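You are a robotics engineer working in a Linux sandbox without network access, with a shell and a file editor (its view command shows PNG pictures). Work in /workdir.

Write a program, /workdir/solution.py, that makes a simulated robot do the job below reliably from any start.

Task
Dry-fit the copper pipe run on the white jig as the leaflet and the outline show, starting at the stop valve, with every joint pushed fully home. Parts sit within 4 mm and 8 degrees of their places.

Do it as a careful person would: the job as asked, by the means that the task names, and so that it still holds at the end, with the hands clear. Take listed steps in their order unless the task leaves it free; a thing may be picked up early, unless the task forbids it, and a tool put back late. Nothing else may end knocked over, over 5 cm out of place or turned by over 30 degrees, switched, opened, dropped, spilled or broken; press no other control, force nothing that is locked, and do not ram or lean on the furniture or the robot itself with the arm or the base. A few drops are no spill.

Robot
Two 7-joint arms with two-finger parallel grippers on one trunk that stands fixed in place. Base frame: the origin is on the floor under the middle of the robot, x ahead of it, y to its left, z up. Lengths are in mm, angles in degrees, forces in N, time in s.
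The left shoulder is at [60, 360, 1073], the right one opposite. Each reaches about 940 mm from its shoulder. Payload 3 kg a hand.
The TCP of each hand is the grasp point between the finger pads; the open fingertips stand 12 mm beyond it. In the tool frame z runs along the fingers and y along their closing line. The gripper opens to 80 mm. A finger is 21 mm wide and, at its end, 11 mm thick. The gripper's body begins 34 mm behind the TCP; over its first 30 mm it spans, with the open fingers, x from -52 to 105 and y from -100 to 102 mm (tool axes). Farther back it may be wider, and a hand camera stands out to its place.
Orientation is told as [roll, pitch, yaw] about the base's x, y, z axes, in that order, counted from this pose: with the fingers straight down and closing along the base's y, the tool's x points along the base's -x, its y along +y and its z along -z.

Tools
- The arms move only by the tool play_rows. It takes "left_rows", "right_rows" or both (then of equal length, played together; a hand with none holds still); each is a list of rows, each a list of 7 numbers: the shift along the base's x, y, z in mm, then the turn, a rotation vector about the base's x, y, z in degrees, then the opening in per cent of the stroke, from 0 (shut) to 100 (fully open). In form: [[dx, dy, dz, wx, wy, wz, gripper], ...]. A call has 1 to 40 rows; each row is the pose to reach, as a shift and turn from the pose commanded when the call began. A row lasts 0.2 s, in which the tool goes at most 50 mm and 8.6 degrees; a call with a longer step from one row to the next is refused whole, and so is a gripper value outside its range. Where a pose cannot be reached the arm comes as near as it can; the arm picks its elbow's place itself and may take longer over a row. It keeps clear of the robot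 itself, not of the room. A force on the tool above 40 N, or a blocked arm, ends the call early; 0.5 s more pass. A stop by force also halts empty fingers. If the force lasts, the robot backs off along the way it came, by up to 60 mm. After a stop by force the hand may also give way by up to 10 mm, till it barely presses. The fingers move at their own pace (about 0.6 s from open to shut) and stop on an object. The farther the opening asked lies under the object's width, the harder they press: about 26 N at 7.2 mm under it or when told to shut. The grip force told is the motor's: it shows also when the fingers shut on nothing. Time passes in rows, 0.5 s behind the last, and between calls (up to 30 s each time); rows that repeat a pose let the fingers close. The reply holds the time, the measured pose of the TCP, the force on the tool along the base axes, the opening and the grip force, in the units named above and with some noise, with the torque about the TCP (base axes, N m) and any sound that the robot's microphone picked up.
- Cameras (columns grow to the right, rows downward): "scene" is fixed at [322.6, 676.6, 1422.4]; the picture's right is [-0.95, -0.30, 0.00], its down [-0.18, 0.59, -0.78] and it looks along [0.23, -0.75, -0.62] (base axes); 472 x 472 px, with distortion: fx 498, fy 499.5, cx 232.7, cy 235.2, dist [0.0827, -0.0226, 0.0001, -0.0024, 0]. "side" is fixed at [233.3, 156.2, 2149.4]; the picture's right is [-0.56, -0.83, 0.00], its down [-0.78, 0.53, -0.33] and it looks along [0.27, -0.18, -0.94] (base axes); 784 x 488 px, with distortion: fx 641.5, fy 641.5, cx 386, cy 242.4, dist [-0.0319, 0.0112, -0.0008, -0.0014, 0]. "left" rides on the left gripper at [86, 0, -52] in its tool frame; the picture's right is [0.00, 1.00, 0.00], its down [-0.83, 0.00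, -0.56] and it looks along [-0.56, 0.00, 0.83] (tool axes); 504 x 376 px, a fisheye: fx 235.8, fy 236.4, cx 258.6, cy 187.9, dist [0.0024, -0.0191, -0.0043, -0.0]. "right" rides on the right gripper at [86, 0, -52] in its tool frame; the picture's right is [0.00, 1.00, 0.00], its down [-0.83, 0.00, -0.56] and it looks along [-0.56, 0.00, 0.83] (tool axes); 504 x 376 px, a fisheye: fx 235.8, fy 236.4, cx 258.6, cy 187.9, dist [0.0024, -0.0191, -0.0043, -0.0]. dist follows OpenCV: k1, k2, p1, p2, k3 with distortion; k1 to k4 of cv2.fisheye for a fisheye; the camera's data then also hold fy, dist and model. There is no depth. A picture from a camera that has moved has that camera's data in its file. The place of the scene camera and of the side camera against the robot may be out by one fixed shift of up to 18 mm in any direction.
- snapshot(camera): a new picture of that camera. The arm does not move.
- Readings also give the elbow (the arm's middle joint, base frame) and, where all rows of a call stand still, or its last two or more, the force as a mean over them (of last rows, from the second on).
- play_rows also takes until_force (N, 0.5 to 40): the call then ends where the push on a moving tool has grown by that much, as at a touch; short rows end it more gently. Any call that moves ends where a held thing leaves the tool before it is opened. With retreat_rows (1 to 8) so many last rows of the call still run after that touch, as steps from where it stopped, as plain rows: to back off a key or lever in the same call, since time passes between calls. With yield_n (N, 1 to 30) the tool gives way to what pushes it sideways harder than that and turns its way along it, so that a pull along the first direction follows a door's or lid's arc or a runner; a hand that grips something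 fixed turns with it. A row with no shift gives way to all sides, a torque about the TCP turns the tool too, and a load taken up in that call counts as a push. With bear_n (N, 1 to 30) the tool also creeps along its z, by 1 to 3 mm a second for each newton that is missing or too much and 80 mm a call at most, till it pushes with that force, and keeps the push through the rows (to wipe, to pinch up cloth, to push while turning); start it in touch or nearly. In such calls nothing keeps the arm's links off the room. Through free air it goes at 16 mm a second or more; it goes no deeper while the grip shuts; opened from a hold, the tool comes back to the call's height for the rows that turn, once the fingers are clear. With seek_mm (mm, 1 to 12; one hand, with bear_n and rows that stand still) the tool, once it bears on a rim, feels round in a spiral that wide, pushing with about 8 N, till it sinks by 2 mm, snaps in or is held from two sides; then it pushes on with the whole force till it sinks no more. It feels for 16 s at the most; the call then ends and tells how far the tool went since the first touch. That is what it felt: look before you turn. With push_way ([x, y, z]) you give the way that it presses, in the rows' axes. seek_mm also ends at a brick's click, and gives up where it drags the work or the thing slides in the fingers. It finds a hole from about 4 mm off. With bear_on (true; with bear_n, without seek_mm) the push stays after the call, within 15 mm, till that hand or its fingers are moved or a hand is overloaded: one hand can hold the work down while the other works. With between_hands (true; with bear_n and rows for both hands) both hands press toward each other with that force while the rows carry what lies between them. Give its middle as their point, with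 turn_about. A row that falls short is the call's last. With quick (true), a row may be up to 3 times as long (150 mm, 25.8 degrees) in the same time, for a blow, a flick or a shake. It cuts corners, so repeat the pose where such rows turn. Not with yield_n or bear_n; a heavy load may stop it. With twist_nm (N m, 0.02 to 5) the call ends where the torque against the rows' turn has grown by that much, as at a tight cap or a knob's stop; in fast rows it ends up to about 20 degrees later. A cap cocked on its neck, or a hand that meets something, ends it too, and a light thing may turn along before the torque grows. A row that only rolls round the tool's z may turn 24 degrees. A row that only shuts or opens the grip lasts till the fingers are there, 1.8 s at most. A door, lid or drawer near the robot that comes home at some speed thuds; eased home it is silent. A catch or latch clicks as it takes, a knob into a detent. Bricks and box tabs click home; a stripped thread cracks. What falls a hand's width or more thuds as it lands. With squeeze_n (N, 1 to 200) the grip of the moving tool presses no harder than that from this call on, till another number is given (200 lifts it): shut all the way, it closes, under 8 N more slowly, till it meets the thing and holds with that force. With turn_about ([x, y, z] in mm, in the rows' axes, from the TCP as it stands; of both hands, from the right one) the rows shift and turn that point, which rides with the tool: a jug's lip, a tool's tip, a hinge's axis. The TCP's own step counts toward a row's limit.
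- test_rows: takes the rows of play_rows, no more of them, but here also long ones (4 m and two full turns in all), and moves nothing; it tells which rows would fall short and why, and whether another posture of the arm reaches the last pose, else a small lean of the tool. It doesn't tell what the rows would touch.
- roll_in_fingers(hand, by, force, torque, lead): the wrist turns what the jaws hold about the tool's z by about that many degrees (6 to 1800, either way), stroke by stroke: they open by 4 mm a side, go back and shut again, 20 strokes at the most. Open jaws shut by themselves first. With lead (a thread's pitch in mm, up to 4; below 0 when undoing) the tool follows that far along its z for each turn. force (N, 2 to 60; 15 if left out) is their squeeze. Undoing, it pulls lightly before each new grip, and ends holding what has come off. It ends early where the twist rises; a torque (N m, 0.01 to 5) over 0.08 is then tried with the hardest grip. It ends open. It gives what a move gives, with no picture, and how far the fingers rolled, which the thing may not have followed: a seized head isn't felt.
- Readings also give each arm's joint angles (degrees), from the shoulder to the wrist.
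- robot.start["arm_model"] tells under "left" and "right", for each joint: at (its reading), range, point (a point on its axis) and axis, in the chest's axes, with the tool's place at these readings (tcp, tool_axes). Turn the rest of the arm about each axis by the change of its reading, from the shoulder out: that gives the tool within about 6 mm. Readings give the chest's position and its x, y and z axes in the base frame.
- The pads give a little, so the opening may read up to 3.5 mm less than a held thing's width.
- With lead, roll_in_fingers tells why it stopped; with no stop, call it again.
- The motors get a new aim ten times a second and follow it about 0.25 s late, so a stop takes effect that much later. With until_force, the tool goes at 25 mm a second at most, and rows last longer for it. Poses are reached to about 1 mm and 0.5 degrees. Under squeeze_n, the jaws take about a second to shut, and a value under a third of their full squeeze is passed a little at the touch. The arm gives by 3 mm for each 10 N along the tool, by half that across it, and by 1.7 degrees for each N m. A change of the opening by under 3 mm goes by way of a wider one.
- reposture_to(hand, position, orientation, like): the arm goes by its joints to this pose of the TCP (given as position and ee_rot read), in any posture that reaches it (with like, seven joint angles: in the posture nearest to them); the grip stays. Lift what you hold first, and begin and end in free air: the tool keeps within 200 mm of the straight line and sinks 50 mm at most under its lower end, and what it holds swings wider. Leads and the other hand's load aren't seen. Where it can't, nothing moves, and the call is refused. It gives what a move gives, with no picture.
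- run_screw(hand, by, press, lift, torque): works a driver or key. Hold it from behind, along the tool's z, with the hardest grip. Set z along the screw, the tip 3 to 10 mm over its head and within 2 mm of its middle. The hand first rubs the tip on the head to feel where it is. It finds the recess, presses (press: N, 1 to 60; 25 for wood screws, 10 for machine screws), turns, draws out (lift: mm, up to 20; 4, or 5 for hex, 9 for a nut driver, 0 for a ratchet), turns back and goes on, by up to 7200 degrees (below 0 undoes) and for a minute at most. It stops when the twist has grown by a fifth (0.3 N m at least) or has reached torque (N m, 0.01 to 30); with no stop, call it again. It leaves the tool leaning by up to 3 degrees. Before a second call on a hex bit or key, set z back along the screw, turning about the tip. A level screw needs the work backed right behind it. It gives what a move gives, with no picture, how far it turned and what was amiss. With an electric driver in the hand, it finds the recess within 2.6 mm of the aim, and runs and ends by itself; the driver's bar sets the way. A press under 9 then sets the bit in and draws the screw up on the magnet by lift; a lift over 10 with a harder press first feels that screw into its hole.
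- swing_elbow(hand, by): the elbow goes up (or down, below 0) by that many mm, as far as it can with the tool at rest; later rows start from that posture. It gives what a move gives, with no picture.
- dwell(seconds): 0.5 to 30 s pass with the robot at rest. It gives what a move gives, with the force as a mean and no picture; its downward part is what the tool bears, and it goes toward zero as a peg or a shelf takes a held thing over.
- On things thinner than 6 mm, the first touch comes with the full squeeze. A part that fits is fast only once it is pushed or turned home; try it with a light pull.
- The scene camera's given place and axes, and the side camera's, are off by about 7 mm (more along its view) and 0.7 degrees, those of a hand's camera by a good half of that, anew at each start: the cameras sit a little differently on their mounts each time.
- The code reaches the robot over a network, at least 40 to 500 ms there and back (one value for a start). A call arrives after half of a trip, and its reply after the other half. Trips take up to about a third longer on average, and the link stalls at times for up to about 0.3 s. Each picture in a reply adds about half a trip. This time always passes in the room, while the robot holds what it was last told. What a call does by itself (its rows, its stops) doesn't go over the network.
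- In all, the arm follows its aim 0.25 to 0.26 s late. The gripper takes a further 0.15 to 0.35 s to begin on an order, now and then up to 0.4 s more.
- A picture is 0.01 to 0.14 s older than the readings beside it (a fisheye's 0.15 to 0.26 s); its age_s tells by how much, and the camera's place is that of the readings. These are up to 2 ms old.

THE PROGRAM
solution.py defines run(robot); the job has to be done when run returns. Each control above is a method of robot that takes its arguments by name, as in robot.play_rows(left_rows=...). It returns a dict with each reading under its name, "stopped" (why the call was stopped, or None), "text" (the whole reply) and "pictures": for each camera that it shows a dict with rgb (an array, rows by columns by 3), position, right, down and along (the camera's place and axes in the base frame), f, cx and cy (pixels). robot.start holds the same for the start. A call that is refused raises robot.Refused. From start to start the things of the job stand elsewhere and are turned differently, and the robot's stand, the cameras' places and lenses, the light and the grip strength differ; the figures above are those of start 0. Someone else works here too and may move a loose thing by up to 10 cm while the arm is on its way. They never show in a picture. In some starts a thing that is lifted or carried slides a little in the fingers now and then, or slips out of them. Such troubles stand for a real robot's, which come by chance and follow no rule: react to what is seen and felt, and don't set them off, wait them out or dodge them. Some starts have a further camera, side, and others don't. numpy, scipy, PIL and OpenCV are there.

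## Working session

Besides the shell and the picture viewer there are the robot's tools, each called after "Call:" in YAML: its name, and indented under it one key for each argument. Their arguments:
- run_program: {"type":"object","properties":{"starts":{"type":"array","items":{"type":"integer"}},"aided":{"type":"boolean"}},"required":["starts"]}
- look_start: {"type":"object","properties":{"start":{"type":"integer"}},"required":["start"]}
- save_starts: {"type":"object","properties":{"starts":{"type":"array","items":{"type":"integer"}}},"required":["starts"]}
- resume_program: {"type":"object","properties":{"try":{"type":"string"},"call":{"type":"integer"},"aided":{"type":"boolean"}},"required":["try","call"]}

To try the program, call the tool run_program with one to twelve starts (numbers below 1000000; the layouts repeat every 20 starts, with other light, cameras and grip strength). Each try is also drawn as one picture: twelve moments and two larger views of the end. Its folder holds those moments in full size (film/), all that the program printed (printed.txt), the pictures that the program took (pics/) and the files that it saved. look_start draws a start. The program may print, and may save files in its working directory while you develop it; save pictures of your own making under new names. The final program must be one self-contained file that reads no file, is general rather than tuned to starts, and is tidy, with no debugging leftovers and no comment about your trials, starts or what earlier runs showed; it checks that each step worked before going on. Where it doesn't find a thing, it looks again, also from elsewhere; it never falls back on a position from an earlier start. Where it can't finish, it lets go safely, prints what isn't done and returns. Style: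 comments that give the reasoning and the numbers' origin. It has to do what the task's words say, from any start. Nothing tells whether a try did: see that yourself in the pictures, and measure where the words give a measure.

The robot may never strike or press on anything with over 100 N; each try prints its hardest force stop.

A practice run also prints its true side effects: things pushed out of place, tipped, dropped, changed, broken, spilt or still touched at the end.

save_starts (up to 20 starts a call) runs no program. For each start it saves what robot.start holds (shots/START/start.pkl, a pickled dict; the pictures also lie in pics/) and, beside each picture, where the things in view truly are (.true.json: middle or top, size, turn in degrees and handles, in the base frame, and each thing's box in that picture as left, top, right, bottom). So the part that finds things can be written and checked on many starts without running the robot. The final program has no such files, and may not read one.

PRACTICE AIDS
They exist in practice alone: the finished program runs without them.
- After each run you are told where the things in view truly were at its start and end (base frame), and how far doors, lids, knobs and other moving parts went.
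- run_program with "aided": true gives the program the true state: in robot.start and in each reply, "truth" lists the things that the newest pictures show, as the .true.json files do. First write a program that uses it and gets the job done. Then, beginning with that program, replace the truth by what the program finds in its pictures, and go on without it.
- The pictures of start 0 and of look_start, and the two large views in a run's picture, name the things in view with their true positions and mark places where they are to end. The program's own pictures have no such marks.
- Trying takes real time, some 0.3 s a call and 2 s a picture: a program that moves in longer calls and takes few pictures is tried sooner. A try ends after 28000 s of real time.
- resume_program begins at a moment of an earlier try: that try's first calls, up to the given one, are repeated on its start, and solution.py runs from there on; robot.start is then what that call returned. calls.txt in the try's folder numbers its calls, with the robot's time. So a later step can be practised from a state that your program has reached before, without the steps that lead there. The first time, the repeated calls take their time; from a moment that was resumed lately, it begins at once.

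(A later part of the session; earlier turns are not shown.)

View /workdir/v/a.png

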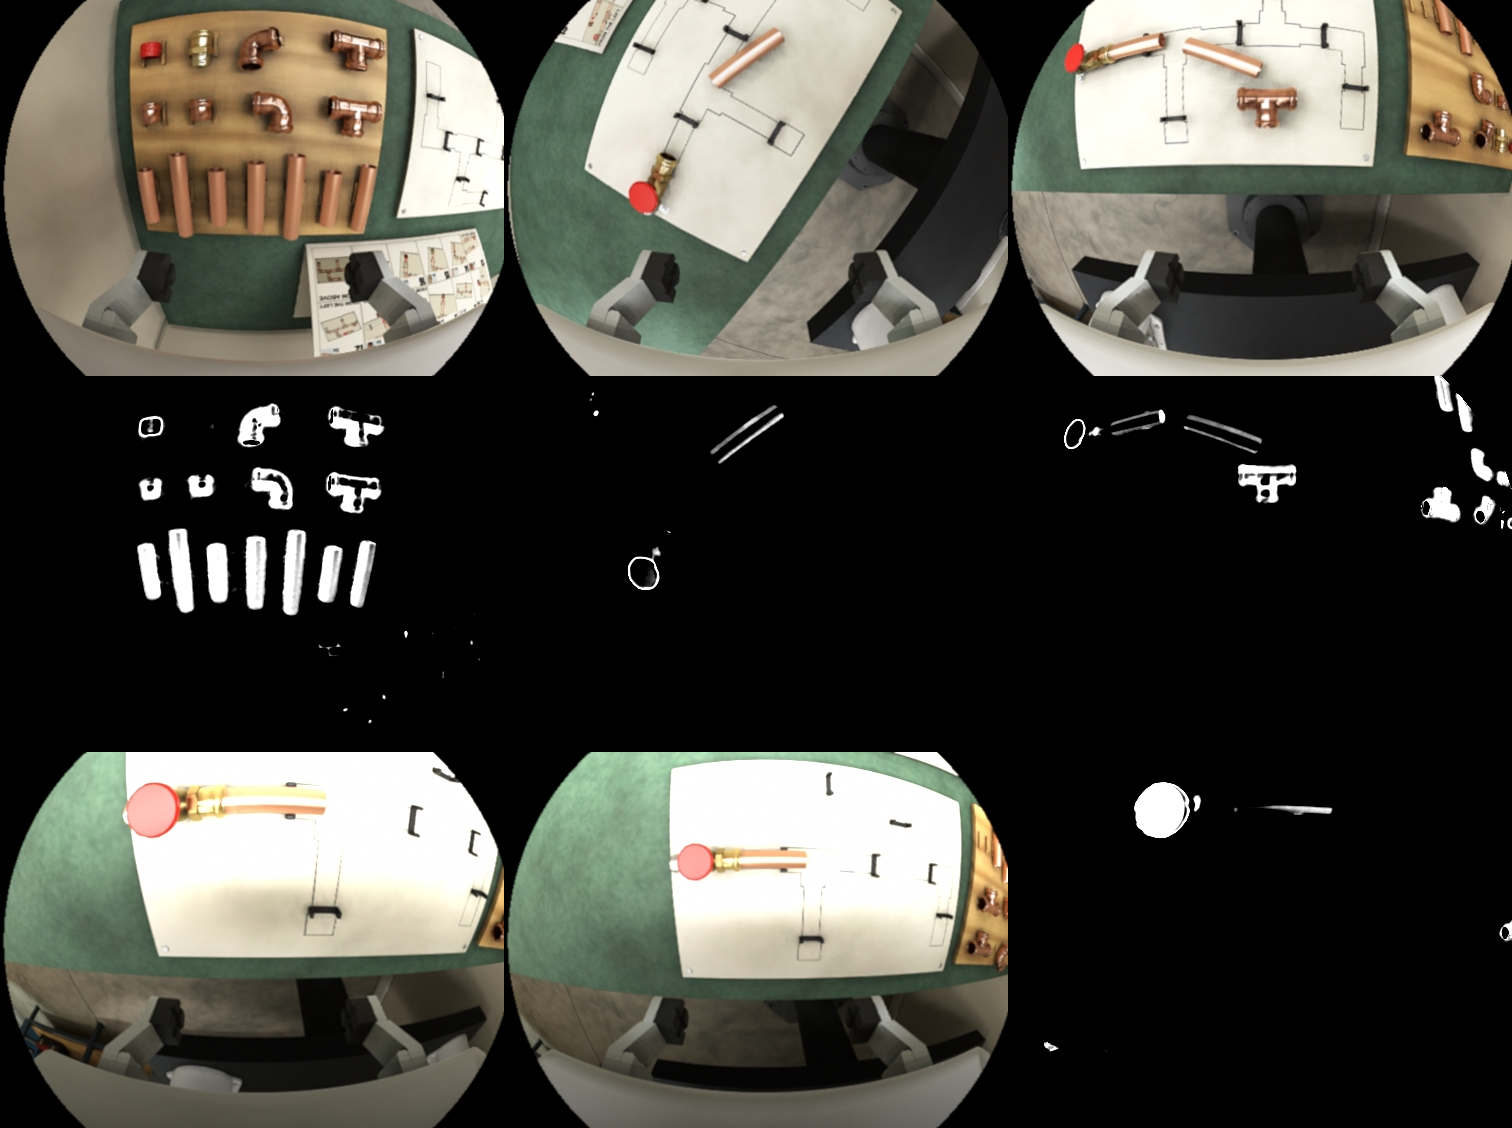

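```bash
cd /workdir && ls && wc -l src/* && cat src/a_head.py src/b_parts.py src/c_see.py
```

```text
dev
ed.py
mk.sh
pics
pr.sh
runs
shots
solution.py
src
src_bak1
src_bak2
src_bak3
src_bak4
src_bak5
src_bak6
start0
trace.txt
truth_tab.py
v
   121 src/a_head.py
   134 src/b_parts.py
   301 src/c_see.py
   185 src/d_jig.py
   264 src/e_arm.py
   212 src/f_site.py
    80 src/g_plan.py
   891 src/h_job.py
   105 src/z_dbg.py
  2293 total
"""Dry-fit the copper pipe run on the white jig, joint by joint from the stop valve.

The hand cameras are first calibrated on the jig's printed outline, and the loose parts are
found by colour and shape. Then, in the leaflet's order, each part is measured from close by,
gripped, checked in the fingers, felt into its joint, pushed home and inspected. Whatever goes
wrong leads to a fresh look and another try. At the end the whole run is pushed together and
measured against the outline.

Units are mm, degrees and N. A pose is a 4 x 4 matrix, in the base frame unless said otherwise.
Choices are made by costs: 0 is ideal, 1 a slight drawback, and None means impossible.
"""
import itertools
from collections import Counter, namedtuple
from contextlib import suppress
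from functools import cache

import cv2
import numpy as np
from numpy.linalg import inv, norm
from scipy.optimize import least_squares
from scipy.spatial import cKDTree
from scipy.spatial.transform import Rotation


class Trouble(Exception):
    """A step went wrong in a way that a fresh look and another try may cure."""


class Lost(Exception):
    """Something that the job needs is nowhere to be seen."""


# ------------------------------------------------------------------ geometry

def pose(xyz=(0, 0, 0), turn=(0, 0, 0)):
    """Pose from a position and a rotation vector."""
    T = np.eye(4)
    T[:3, :3] = cv2.Rodrigues(np.radians(np.array(turn, float)))[0]
    T[:3, 3] = xyz
    return T


def level(x, y, z, yaw=0):
    return pose((x, y, z), (0, 0, yaw))


def levelled(T):
    return level(*T[:3, 3], heading(T[:3, 0]))


def on_end(T):
    return abs(T[2, 0]) > .9


def shifted(T, by):
    return pose(by) @ T


def carry(T, points):
    return np.asarray(points, float) @ T[:3, :3].T + T[:3, 3]


def turn_between(A, B):
    """Rotation vector that takes the axes of A to those of B."""
    return Rotation.from_matrix(B[:3, :3] @ A[:3, :3].T).as_rotvec(degrees=True)


def heading(v):
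    return np.degrees(np.arctan2(v[1], v[0]))


def wrap(angle):
    return (angle + 180) % 360 - 180


def unit(v):
    return v / (norm(v, axis=-1, keepdims=True) + 1e-12)


def box(low, high):
    return np.array(list(itertools.product(*zip(low, high))), float)


def lathe(profile, sides=36):
    """Vertices of a solid turned about x, from (x, radius) pairs."""
    a = np.arange(sides) * 2 * np.pi / sides
    return np.vstack([np.c_[np.full(sides, x), r * np.cos(a), r * np.sin(a)] for x, r in profile])


def skin(piece):
    """Points about 4 mm apart on the lines that join the first and last ring of a piece."""
    first, last = piece[piece[:, 0] == piece[0, 0]], piece[piece[:, 0] == piece[-1, 0]]
    count = int(abs(last[0, 0] - first[0, 0]) / 4) + 2
    return np.linspace(first, last, count).reshape(-1, 3)


def cheapest(options):
    """The option whose first item, its cost, is least; None if there is none."""
    return min((o for o in options if o[0] is not None), key=lambda o: o[0], default=None)


def plus(*costs):
    return None if None in costs else sum(costs)


UP = np.array([0., 0, 1])
DOWNWARD = pose(turn=(0, 180, 0))   # the tool's axes with the fingers straight down


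def tool_pose(xyz, yaw=0, pitch=0, roll=0):
    return level(*xyz, yaw) @ pose(turn=(0, pitch, 0)) @ pose(turn=(roll, 0, 0)) @ DOWNWARD


def tool_yaw(T):
    return wrap(heading(T[:3, 1]) - 90)


def lean(T):
    return np.degrees(np.arccos(min(1, -T[2, 2])))


# ------------------------------------------------------------------ the parts and the jig
# All sizes here were measured in close pictures of the kit and of the printed outline.

AXIS = 14.5         # the run's axis over the jig: the fittings rest on their 29 mm beads
DEPTH = 19.7        # a pipe goes this far into a socket


def socket(mouth, radius=12.5):
    """The bead and the sleeve of a socket that opens toward +x at x = mouth."""
    bead = [(0, 12.5), (.6, 13.1), (2, 14), (3.2, 14.4), (4.2, 14.5), (5.2, 14.35), (6.4, 13.7),
            (7.7, radius)]
    return [lathe([(mouth - d, r) for d, r in bead]),
            lathe([(mouth - 7.7, radius), (mouth - 20, radius)])]


def bend():
    """The knee of an elbow, in slices, between sockets along +x and +y."""
    ring = lathe([(0, 12)]) - (0, 13, 0)
    rings = [carry(level(13, 13, 0, -a), ring) for a in np.linspace(0, 90, 7)]
    return [np.vstack(pair) for pair in zip(rings, rings[1:])]


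# A way to grip a part: the point between the pads (part frame), the heading of the
# closing line, the width there, and how much less it is liked than the best one.
# A grip that covers the joint's end can only serve to move the part. One whose pads touch at
# a few points only has to be square to the part, and deep.
Grip = namedtuple("Grip", "x y across width cost covers square", defaults=(0, False, False))


class Kind:
    """One sort of part: convex pieces in its own frame, which lies level when z is up.

    nose is the distance from the origin to the end that meets the joint. dips holds the
    angles by which the nose may dip when the part lies by itself, on flat ground or in rails.
    """

    def __init__(self, name, colour, pieces, nose, grips, depth=DEPTH, dips=(0,)):
        self.name, self.colour, self.pieces, self.grips = name, colour, pieces, grips
        self.nose, self.depth, self.dips = nose, depth, dips
        self.is_pipe = name.endswith("pipe")
        self.is_round = name not in ("tee", "elbow")
        self.is_small = self.is_round and not self.is_pipe
        cloud = np.vstack([skin(p) for p in pieces] if self.is_pipe else pieces)
        self.cloud = cloud[np.unique(np.round(cloud / 2.5), axis=0, return_index=True)[1]]
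        self.middle = (cloud.min(0) + cloud.max(0)) / 2
        self.rest = -cloud[:, 2].min()      # its origin's height over the ground, when level
        self.girth = min(2 * self.cloud[:, 1].max(), 29)    # a round part's width between the pads


def pipe(name, length):
    # Held 9 mm from its free end, the fingers pass behind the saddle all the way home.
    half = length / 2
    grips = [Grip(s * (half - 9), 0, 90, 22, 1) for s in (1, -1)]
    if length > 110:    # only a long pipe leaves room between the saddle and the socket
        grips += [Grip(s * 27, 0, 90, 22) for s in (1, -1)]
    if length < 78:     # only a short one fits between the fingers end to end
        grips.append(Grip(0, 0, 0, length, 3, True))
    return Kind(name + " pipe", "copper", [lathe([(-half, 11), (half, 11)])], half, grips)


def turned(pieces, yaw):
    return [carry(level(0, 0, 0, yaw), p) for p in pieces]


SHORT, MEDIUM, LONG = pipe("short", 76), pipe("medium", 96), pipe("long", 116)
TEE = Kind("tee", "copper",
           socket(33) + turned(socket(33), 90) + turned(socket(33), 180)
           + [lathe([(-13, 12), (13, 12)])] + turned([lathe([(0, 12), (13, 12)])], 90),
           33, [Grip(0, 29, 0, 29), Grip(29, 0, 90, 29, 1), Grip(-29, 0, 90, 29, 1)])
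# An elbow is held by a bead, from a mouth to its back, or from its knee to both beads.
ELBOW = Kind("elbow", "copper", socket(33) + turned(socket(33), 90) + bend(), 33,
             [Grip(0, 29, 0, 29), Grip(29, 0, 90, 29), Grip(11.5, 0, 0, 44, 1.5, square=True),
              Grip(0, 11.5, 90, 44, 1.5, square=True), Grip(9.3, 9.3, 45, 37, 2, square=True)])
STOP_END = Kind("stop end", "copper",
                socket(12.5) + [lathe([(-7.5, 12.5), (-10, 12.2), (-11.7, 11), (-12.5, 9)])],
                12.5, [Grip(-2, 0, 90, 27.5), Grip(0, 0, 0, 25, 3, True)], dips=(-8, 3))
ADAPTOR = Kind("adaptor", "brass",
               socket(21.5, 13) + [lathe([(0, 15.5), (-7.5, 15.5)], 6),
                                   lathe([(-7.5, 10.4), (-21.5, 10.4)])],
               21.5, [Grip(-19.5, 0, 90, 21), Grip(0, 0, 0, 43, 3, True)], dips=(-3,))
CAP = Kind("thread cap", "red", [lathe([(9, 13), (-8, 13), (-9, 12)])],
           9, [Grip(-2.5, 0, 90, 26), Grip(0, 0, 0, 18, 3, True)], depth=14)


def lookalikes(kind):
    """The kinds that one of this kind may really be, each with its pose in this one's frame."""
    if kind.is_pipe:
        return [(other, pose((end * (other.nose - kind.nose), 0, 0)))
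                for other in (SHORT, MEDIUM, LONG) for end in (1, -1) if other is not kind]
    return [(TEE, level(0, 0, 0, yaw)) for yaw in (0, -90) if kind is ELBOW]


# The jig frame has its origin on the jig's top under the first tee, y toward the valve.
# The leaflet's steps: the part, its place (x, y, yaw), the heading in which it is pushed
# home, and the step whose part it joins (step 1 is the valve, which is fixed to the jig).
Step = namedtuple("Step", "kind x y yaw push joins")
STEPS = {
    2: Step(MEDIUM, 0, 61.3, 90, 90, 1),
    3: Step(TEE, 0, 0, 90, 90, 2),
    4: Step(MEDIUM, 0, -61.3, 90, 90, 3),
    5: Step(TEE, 0, -122.6, -90, 90, 4),
    6: Step(SHORT, 0, -173.9, 90, 90, 5),
    7: Step(ELBOW, 0, -225.2, 90, 90, 6),
    8: Step(LONG, -71.3, 0, 0, 0, 3),
    9: Step(STOP_END, -122.1, 0, 0, 0, 8),
    10: Step(SHORT, 51.3, -122.6, 180, 180, 5),
    11: Step(ELBOW, 102.6, -122.6, 90, 180, 10),
    12: Step(LONG, 102.6, -51.3, -90, -90, 11),
    13: Step(STOP_END, 102.6, -.5, -90, -90, 12),
    14: Step(SHORT, -51.3, -225.2, 0, 0, 7),
    15: Step(ADAPTOR, -91.1, -225.2, 0, 0, 14),
    16: Step(CAP, -107.6, -225.2, 0, 0, 15),
}
SADDLES = [(0, 39, 90), (0, -84, 90), (0, -187, 90), (-104, 0, 0), (64, -122.6, 0),
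           (102.6, -19, 90), (-64, -225.2, 0)]      # x, y and the heading of the pipe in it
PLATE = ((-167, -264), (136, 186))
VALVE = [box((-17, 90, 0), (17, 180, 32)), box((-22, 122, 0), (22, 168, 72))]  # body, wheel
TABLE_TO_JIG = 12   # the jig's thickness
TABLE_TO_KIT = 14   # the kit board's
KIT = np.array([153, 168])      # half the kit board's size


def upstream(number):
    """The steps that lead from that one back to the valve, nearest first."""
    joins = STEPS[number].joins
    return [joins, *upstream(joins)] if joins in STEPS else []


def line_end(number):
    """The last step of the straight line that the step's part is pushed along."""
    onward = [n for n, step in STEPS.items() if (step.joins, step.push) == (number, STEPS[number].push)]
    return line_end(onward[0]) if onward else number


# ------------------------------------------------------------------ pictures

class View:
    """One picture with its camera. mount corrects the place that the camera reports.

    hand holds the pieces of the hand that are in sight, board the kit board's corners.
    """

    def __init__(self, data, mount=np.eye(4), white=(1, 1, 1), hand=(), board=()):
        u, _, vt = np.linalg.svd(np.array([data["right"], data["down"], data["along"]]).T)
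        self.reported = pose(data["position"])
        self.reported[:3, :3] = u @ vt
        self.place = self.reported @ mount
        self.data, self.hand, self.board = data, list(hand), list(board)
        self.rgb = (data["rgb"] / np.asarray(white)).astype(np.float32)
        self.maps = {}

    def project(self, points, place=None):
        q = carry(inv(self.place if place is None else place), points)
        x, y, z = q[..., 0], q[..., 1], q[..., 2]
        k = self.data["dist"]
        if self.data["model"] == "fisheye":
            r = np.hypot(x, y) + 1e-9
            t = np.arctan2(r * 1.0042, z)   # by the outline's size, the lenses enlarge 0.42 % more
            s = t * np.polyval([*k[::-1], 1], np.minimum(t * t, 1.7)) / r
            x, y = x * s, y * s
        else:
            a, b = x / np.maximum(z, 1), y / np.maximum(z, 1)
            r2 = np.minimum(a * a + b * b, 1)
            s = np.polyval([k[4], k[1], k[0], 1], r2)
            x = a * s + 2 * k[2] * a * b + k[3] * (r2 + 2 * a * a)
            y = b * s + 2 * k[3] * a * b + k[2] * (r2 + 2 * b * b)
        return np.stack([self.data["f"] * x + self.data["cx"],
                         self.data["fy"] * y + self.data["cy"]], -1)

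    def within(self, uv, margin=5):
        """Which pixels lie in the picture, and in the 245 px circle of a fisheye."""
        rows, cols = self.rgb.shape[:2]
        ok = ((uv > margin) & (uv < (cols - margin, rows - margin))).all(-1)
        if self.data["model"] == "fisheye":
            ok &= norm(uv - (self.data["cx"], self.data["cy"]), axis=-1) < 245 - margin
        return ok

    def covered(self, pieces):
        """The pixels that those convex pieces cover."""
        mask = np.zeros(self.rgb.shape[:2], np.uint8)
        for piece in pieces:
            # a fisheye bends straight edges, so the piece is drawn through points along them
            local = carry(inv(self.place), piece)
            if local[:, 2].max() > 20:
                rim = piece[cv2.convexHull(np.float32(local[:, :2] / np.maximum(local[:, 2:], 1)),
                                           returnPoints=False)[:, 0]]
                rim = np.linspace(rim, np.roll(rim, -1, 0), 9, axis=1).reshape(-1, 3)
                cv2.fillPoly(mask, [np.int32(self.project(rim))], 1)
        return mask > 0

    def plan(self, image, frame, half, step=1, hidden=()):
        """The image laid on the xy plane of frame (x down the rows), and what of it is seen."""
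        x, y = (np.arange(-h, h + 1, step) for h in np.broadcast_to(half, 2))
        grid = carry(frame, np.stack(np.meshgrid(x, y, 0, indexing="ij"), -1)[:, :, 0])
        uv = self.project(grid).astype(np.float32)
        free = self.within(np.moveaxis(np.indices(self.rgb.shape[:2])[::-1], 0, -1))
        free = cv2.erode(np.uint8(free & ~self.covered([*self.hand, *hidden])), np.ones((5, 5)))
        return (cv2.remap(image, uv, None, cv2.INTER_LINEAR),
                cv2.remap(free, uv, None, cv2.INTER_NEAREST) > 0)

    def share(self, colour):
        """Per pixel, from 0 to 1, how much it looks like that material.

        Log colour ratios don't change with shade. With the jig as white, the hue below is
        about 0.35 on copper, 0.08 on the wood and 0 on the jig; brass is yellower than wood.
        Nearly black pixels (saddles, finger pads) have no hue to speak of, and wood looks
        yellow where its red is clipped.
        """
        if colour not in self.maps:
            r, g, b = np.log(cv2.GaussianBlur(self.rgb, (0, 0), .6) + 6).transpose(2, 0, 1)
            red, yellow = r - g, g - b
            hue = red - .45 * yellow

            def ramp(value, none, full):
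                return np.clip((value - none) / (full - none), 0, 1)

            clipped = ramp(np.float32(self.data["rgb"][..., 0]), 240, 250)

            def copper():   # over the wood, which is yellower, its white gleam counts too
                plain = ramp(hue, .12, .24) * ramp(hue, 1.1, .8) * ramp(r, 3.6, 4)
                near = cv2.dilate(np.uint8(plain > .8), np.ones((15, 15)))
                near &= self.covered(self.board) & ~self.covered(self.hand)
                return np.minimum(plain + near * ramp(yellow, .22, .14) * ramp(g, 4.7, 5), 1)

            self.maps[colour] = {
                "copper": copper,
                "red": lambda: (ramp(red - 1.5 * yellow, .1, .3) * ramp(red, .2, .3)
                                * ramp(r, 3.2, 3.6)),
                "brass": lambda: (ramp(yellow - 1.15 * red, .08, .22) * ramp(red, -.08, 0)
                                  * ramp(r, 3.3, 3.8) * (1 - clipped)),
                "warm": lambda: ramp(red + .5 * yellow, .12, .26),
                "wood": lambda: np.maximum(ramp(red, .1, .2), clipped) * ramp(yellow, .14, .26),
                "felt": lambda: ramp(red, -.08, -.2),
                "paper": lambda: ramp(np.hypot(red, yellow), .22, .12) * ramp(g, 4.1, 4.4),
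            }[colour]()
        return self.maps[colour]


def sample(image, uv):
    return cv2.remap(image, uv.astype(np.float32), None, cv2.INTER_CUBIC,
                     borderMode=cv2.BORDER_REPLICATE)


def peak(curves, index):
    """Fractional position of the top of each row near index, by a parabola."""
    index = np.clip(index, 1, curves.shape[1] - 2)
    a, b, c = (curves[np.arange(len(index)), index + k] for k in (-1, 0, 1))
    return index + np.clip(.5 * (c - a) / np.maximum(2 * b - a - c, 1e-6), -1, 1)


def outline(view, pieces, others):
    """Points on the visible silhouette of convex pieces, with their normals in the picture.

    Hulls are taken in a pinhole view aimed at the pieces. Stretches that overlap one of
    the others are left out: they are hidden, or stand against a misleading ground.
    """
    eye = view.place[:3, 3]
    ahead = np.vstack(pieces).mean(0) - eye
    distance, ahead = norm(ahead), unit(ahead)
    across = unit(np.cross(view.place[:3, 1], ahead))
    axes = np.array([across, np.cross(ahead, across), ahead]).T

    def flatten(points):    # in mm at the distance of the pieces
        q = (points - eye) @ axes
        return q[:, :2] / np.maximum(q[:, 2:], 5) * distance

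    def hull(piece):
        flat = flatten(piece)
        order = cv2.convexHull(flat.astype(np.float32), returnPoints=False)[:, 0]
        edges = np.roll(flat[order], -1, 0) - flat[order]
        return piece[order], flat[order], unit(edges[:, ::-1] * (1, -1)), norm(edges, axis=1)

    def outside(flat, corners, normals):
        return (flat @ normals.T - (corners * normals).sum(1)).max(1)

    hulls = [hull(p) for p in pieces]
    points, outward = [], []
    for corners, _, normals, lengths in hulls:
        ends = np.cumsum(lengths)
        at = np.arange(.5, ends[-1], 1.3)
        edge = np.searchsorted(ends, at)
        back = ((ends[edge] - at) / lengths[edge])[:, None]
        points.append(corners[edge] * back + np.roll(corners, -1, 0)[edge] * (1 - back))
        outward.append(normals[edge] @ axes[:, :2].T)
    points, outward = np.vstack(points), np.vstack(outward)
    keep = np.ones(len(points), bool)
    beside = flatten(points + .7 * outward)
    for _, corners, normals, _ in hulls:
        keep &= outside(beside, corners, normals) > .3
    depth = (points - eye) @ ahead
    for piece, is_hand in [(p, False) for p in others] + [(p, True) for p in view.hand]:
        along = (piece - eye) @ ahead
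        if along.max() > 10:
            apart = outside(beside, *hull(piece)[1:3])
            keep &= (apart > .5) | (depth < along.min()) if is_hand else apart > 1.5
    points, outward = points[keep], outward[keep]
    uv = view.project(points)
    along = unit(view.project(points + .2 * np.cross(outward, unit(points - eye))) - uv)
    normals = along[:, ::-1] * (1, -1)
    normals *= np.sign(((view.project(points + .2 * outward) - uv) * normals).sum(1))[:, None]
    seen = view.within(uv)
    return points[seen], uv[seen], normals[seen]


def find_edges(view, colour, uv, normals, reach, scale):
    """Along each normal, within reach px: where the material ends, and how clearly.

    The colour says which edge is the part's, the brightness step says just where it is.
    Metal mirrors its surroundings near the edge, so the colour is read up to 3 mm inside
    (scale is in px per mm). A warm edge is preferred: the jig's printed line is not.
    """
    deep = int(np.clip(6 * scale, 8, 24))
    s = np.arange(-2 * reach - deep - 2, 2 * reach + 7) / 2
    line = uv[:, None] + normals[:, None] * s[:, None]
    side = normals[:, None, ::-1] * (.8, -.8)
    share, warm, rgb = (sum(sample(image, line + k * side) for k in (-1, 0, 1)) / 3
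                        for image in (view.share(colour), view.share("warm"), np.sqrt(view.rgb)))

    def at(values, k):      # k half pixels outward of each place that the edge may have
        return values[:, deep + 2 + k:len(s) - 6 + k]

    inside = np.max([at(share, -k) + at(share, -k - 2) for k in range(2, deep + 1, 3)], 0) / 2
    inside *= .5 + .5 * np.min([at(warm, -k) for k in (2, 4, 6)], 0)
    drop = inside - np.mean([at(share, k) for k in range(2, 7)], 0)
    merit = np.maximum(drop, 0) * (norm(at(rgb, 1) - at(rgb, -1), axis=2) + .3)
    best = merit.argmax(1)
    return s[deep + 2] + .5 * peak(merit, best), np.clip(drop[np.arange(len(uv)), best], 0, 1)


def fit(kind, start, views, others, pivot, spread, reach=6):
    """Fit a part's silhouette to the views. Returns its pose and a quality from 0 to 1.

    The part may move from start about the frame pivot, by about spread (3 shifts, 3 turns).
    A seventh unknown widens the silhouette, because blur shifts every edge the same way.
    reach is how far, in mm, the first search for edges goes.
    """
    spread = np.r_[spread, .5] + 1e-4
    x = np.zeros(7)

    def placed(x):
        return pivot @ pose(x[:3], x[3:6]) @ inv(pivot) @ start

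    for mm in (reach, reach * .7, reach * .4, 1.5, 1, 1):
        T, found = placed(x), []
        for view in views:
            points, uv, normals = outline(view, [carry(T, p) for p in kind.pieces], others)
            if len(points):
                scale = view.data["f"] / norm(T[:3, 3] - view.place[:3, 3])
                px = np.ceil(max(2, mm * scale))
                offset, clear = find_edges(view, kind.colour, uv, normals, px, scale)
                found.append((view, carry(inv(T), points), uv + normals * offset[:, None],
                              normals, clear, np.full(len(uv), px)))
        if sum(len(f[1]) for f in found) < 15:
            return start, 0
        clear, px = (np.concatenate([f[k] for f in found]) for k in (4, 5))

        def misfit(x):
            return x[6] + np.concatenate([((view.project(carry(placed(x), points)) - edge) * n).sum(1)
                                          for view, points, edge, n, *_ in found])

        r = misfit(x)
        J = np.array([(misfit(x + d) - r) / .01 for d in .01 * np.eye(7)]).T
        step = np.zeros(7)
        for _ in range(5):
            # Cauchy weights; an edge point counts as good to 1 px, since neighbours err alike
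            w = clear / (1 + ((r + J @ step) / (px * .3)) ** 2) / (px / 2)
            step = -np.linalg.solve(J.T @ (J * w[:, None]) + np.diag(spread ** -2),
                                    J.T @ (w * r) + x / spread ** 2)
        x += step
    return placed(x), np.mean(np.minimum(clear / .35, 1) * (abs(r + J @ step) < 1.2))


def lying(kind, doubt):
    """The spread of a fit for a part on the ground. Elbows and stop ends tip over their beads."""
    tip = 12 if kind in (ELBOW, STOP_END) else 2 * doubt
    return 10, 10, doubt, 0 if kind.is_round else tip, tip, 20


def candidates(view, kind, frame, half, hidden, count):
    """The best places (x, y, yaw in frame) for a part lying level, by its shape from above."""
    step = 1.5
    share, seen = view.plan(view.share(kind.colour), frame, half, step, hidden)
    share = cv2.morphologyEx(share * seen, cv2.MORPH_CLOSE, np.ones((7, 7)))    # over highlights
    size = int((norm(kind.cloud, axis=1).max() + 10) / step)
    yaws = range(0, 180 if kind.is_round else 360, 6 if kind.is_pipe else 15)
    scores = []
    for yaw in yaws:
        shape = np.zeros((2 * size + 1,) * 2, np.float32)
        for piece in turned(kind.pieces, yaw):
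            cv2.fillConvexPoly(shape, cv2.convexHull(np.int32(piece[:, 1::-1] / step + size + .5)), 1)
        ring = cv2.dilate(shape, np.ones((11, 11))) - cv2.dilate(shape, np.ones((5, 5)))
        scores.append(cv2.filter2D(share, -1, shape / shape.sum() - ring / ring.sum(),
                                   borderType=cv2.BORDER_CONSTANT))
    best, which, found = np.max(scores, 0), np.argmax(scores, 0), []
    while len(found) < count and best.max() > .45:
        row, col = np.unravel_index(best.argmax(), best.shape)
        found.append((*(np.array([row, col]) * step - half), yaws[which[row, col]]))
        cv2.circle(best, (int(col), int(row)), int(max(25, kind.nose * .7) / step), 0, -1)
    return found


def filling(view, kind, T):
    """From 0 to 1, how well the part's colour fills its picture.

    The sides of a pipe fit a pipe of any length, so there the colour must also stop at both ends.
    """
    def share(points):
        uv = view.project(carry(T, points))
        uv = uv[view.within(uv)]
        return sample(view.share(kind.colour), uv[None]).mean() if len(uv) else 0

    if not kind.is_pipe:
        return max(0, share(kind.cloud))
    ends = [share(lathe([(end * (kind.nose - 8), 6)])) - share(lathe([(end * (kind.nose + 9), 6)]))
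            for end in (1, -1)]
    return max(0, share(kind.cloud) + max(0, min(ends))) / 2


def hollowness(views, kind, T):
    """How much more the +x end of a round part looks like a hole than its -x end.

    Across a hole the shade is dark and uneven. A closed end may be as dark, but it is even.
    """
    scores = []
    for end in (1, -1):
        view = max(views, key=lambda v: end * unit(v.place[:3, 3] - T[:3, 3]) @ T[:3, 0])
        red = np.log(cv2.GaussianBlur(view.rgb[..., 0], (0, 0), .7) + 5)
        face = [[(end * kind.nose, y, z) for y in range(-11, 12)] for z in (-3, 0, 3)]
        back = [[(x, y, 12) for y in range(-6, 7, 3)] for x in (-4, 0, 4)]
        across, lit = (sample(red, view.project(carry(T, points))) for points in (face, back))
        scores.append(np.log(abs(np.diff(across.mean(0))).sum() + .02)
                      + np.median(lit) - np.median(across))
    return scores[0] - scores[1]
```

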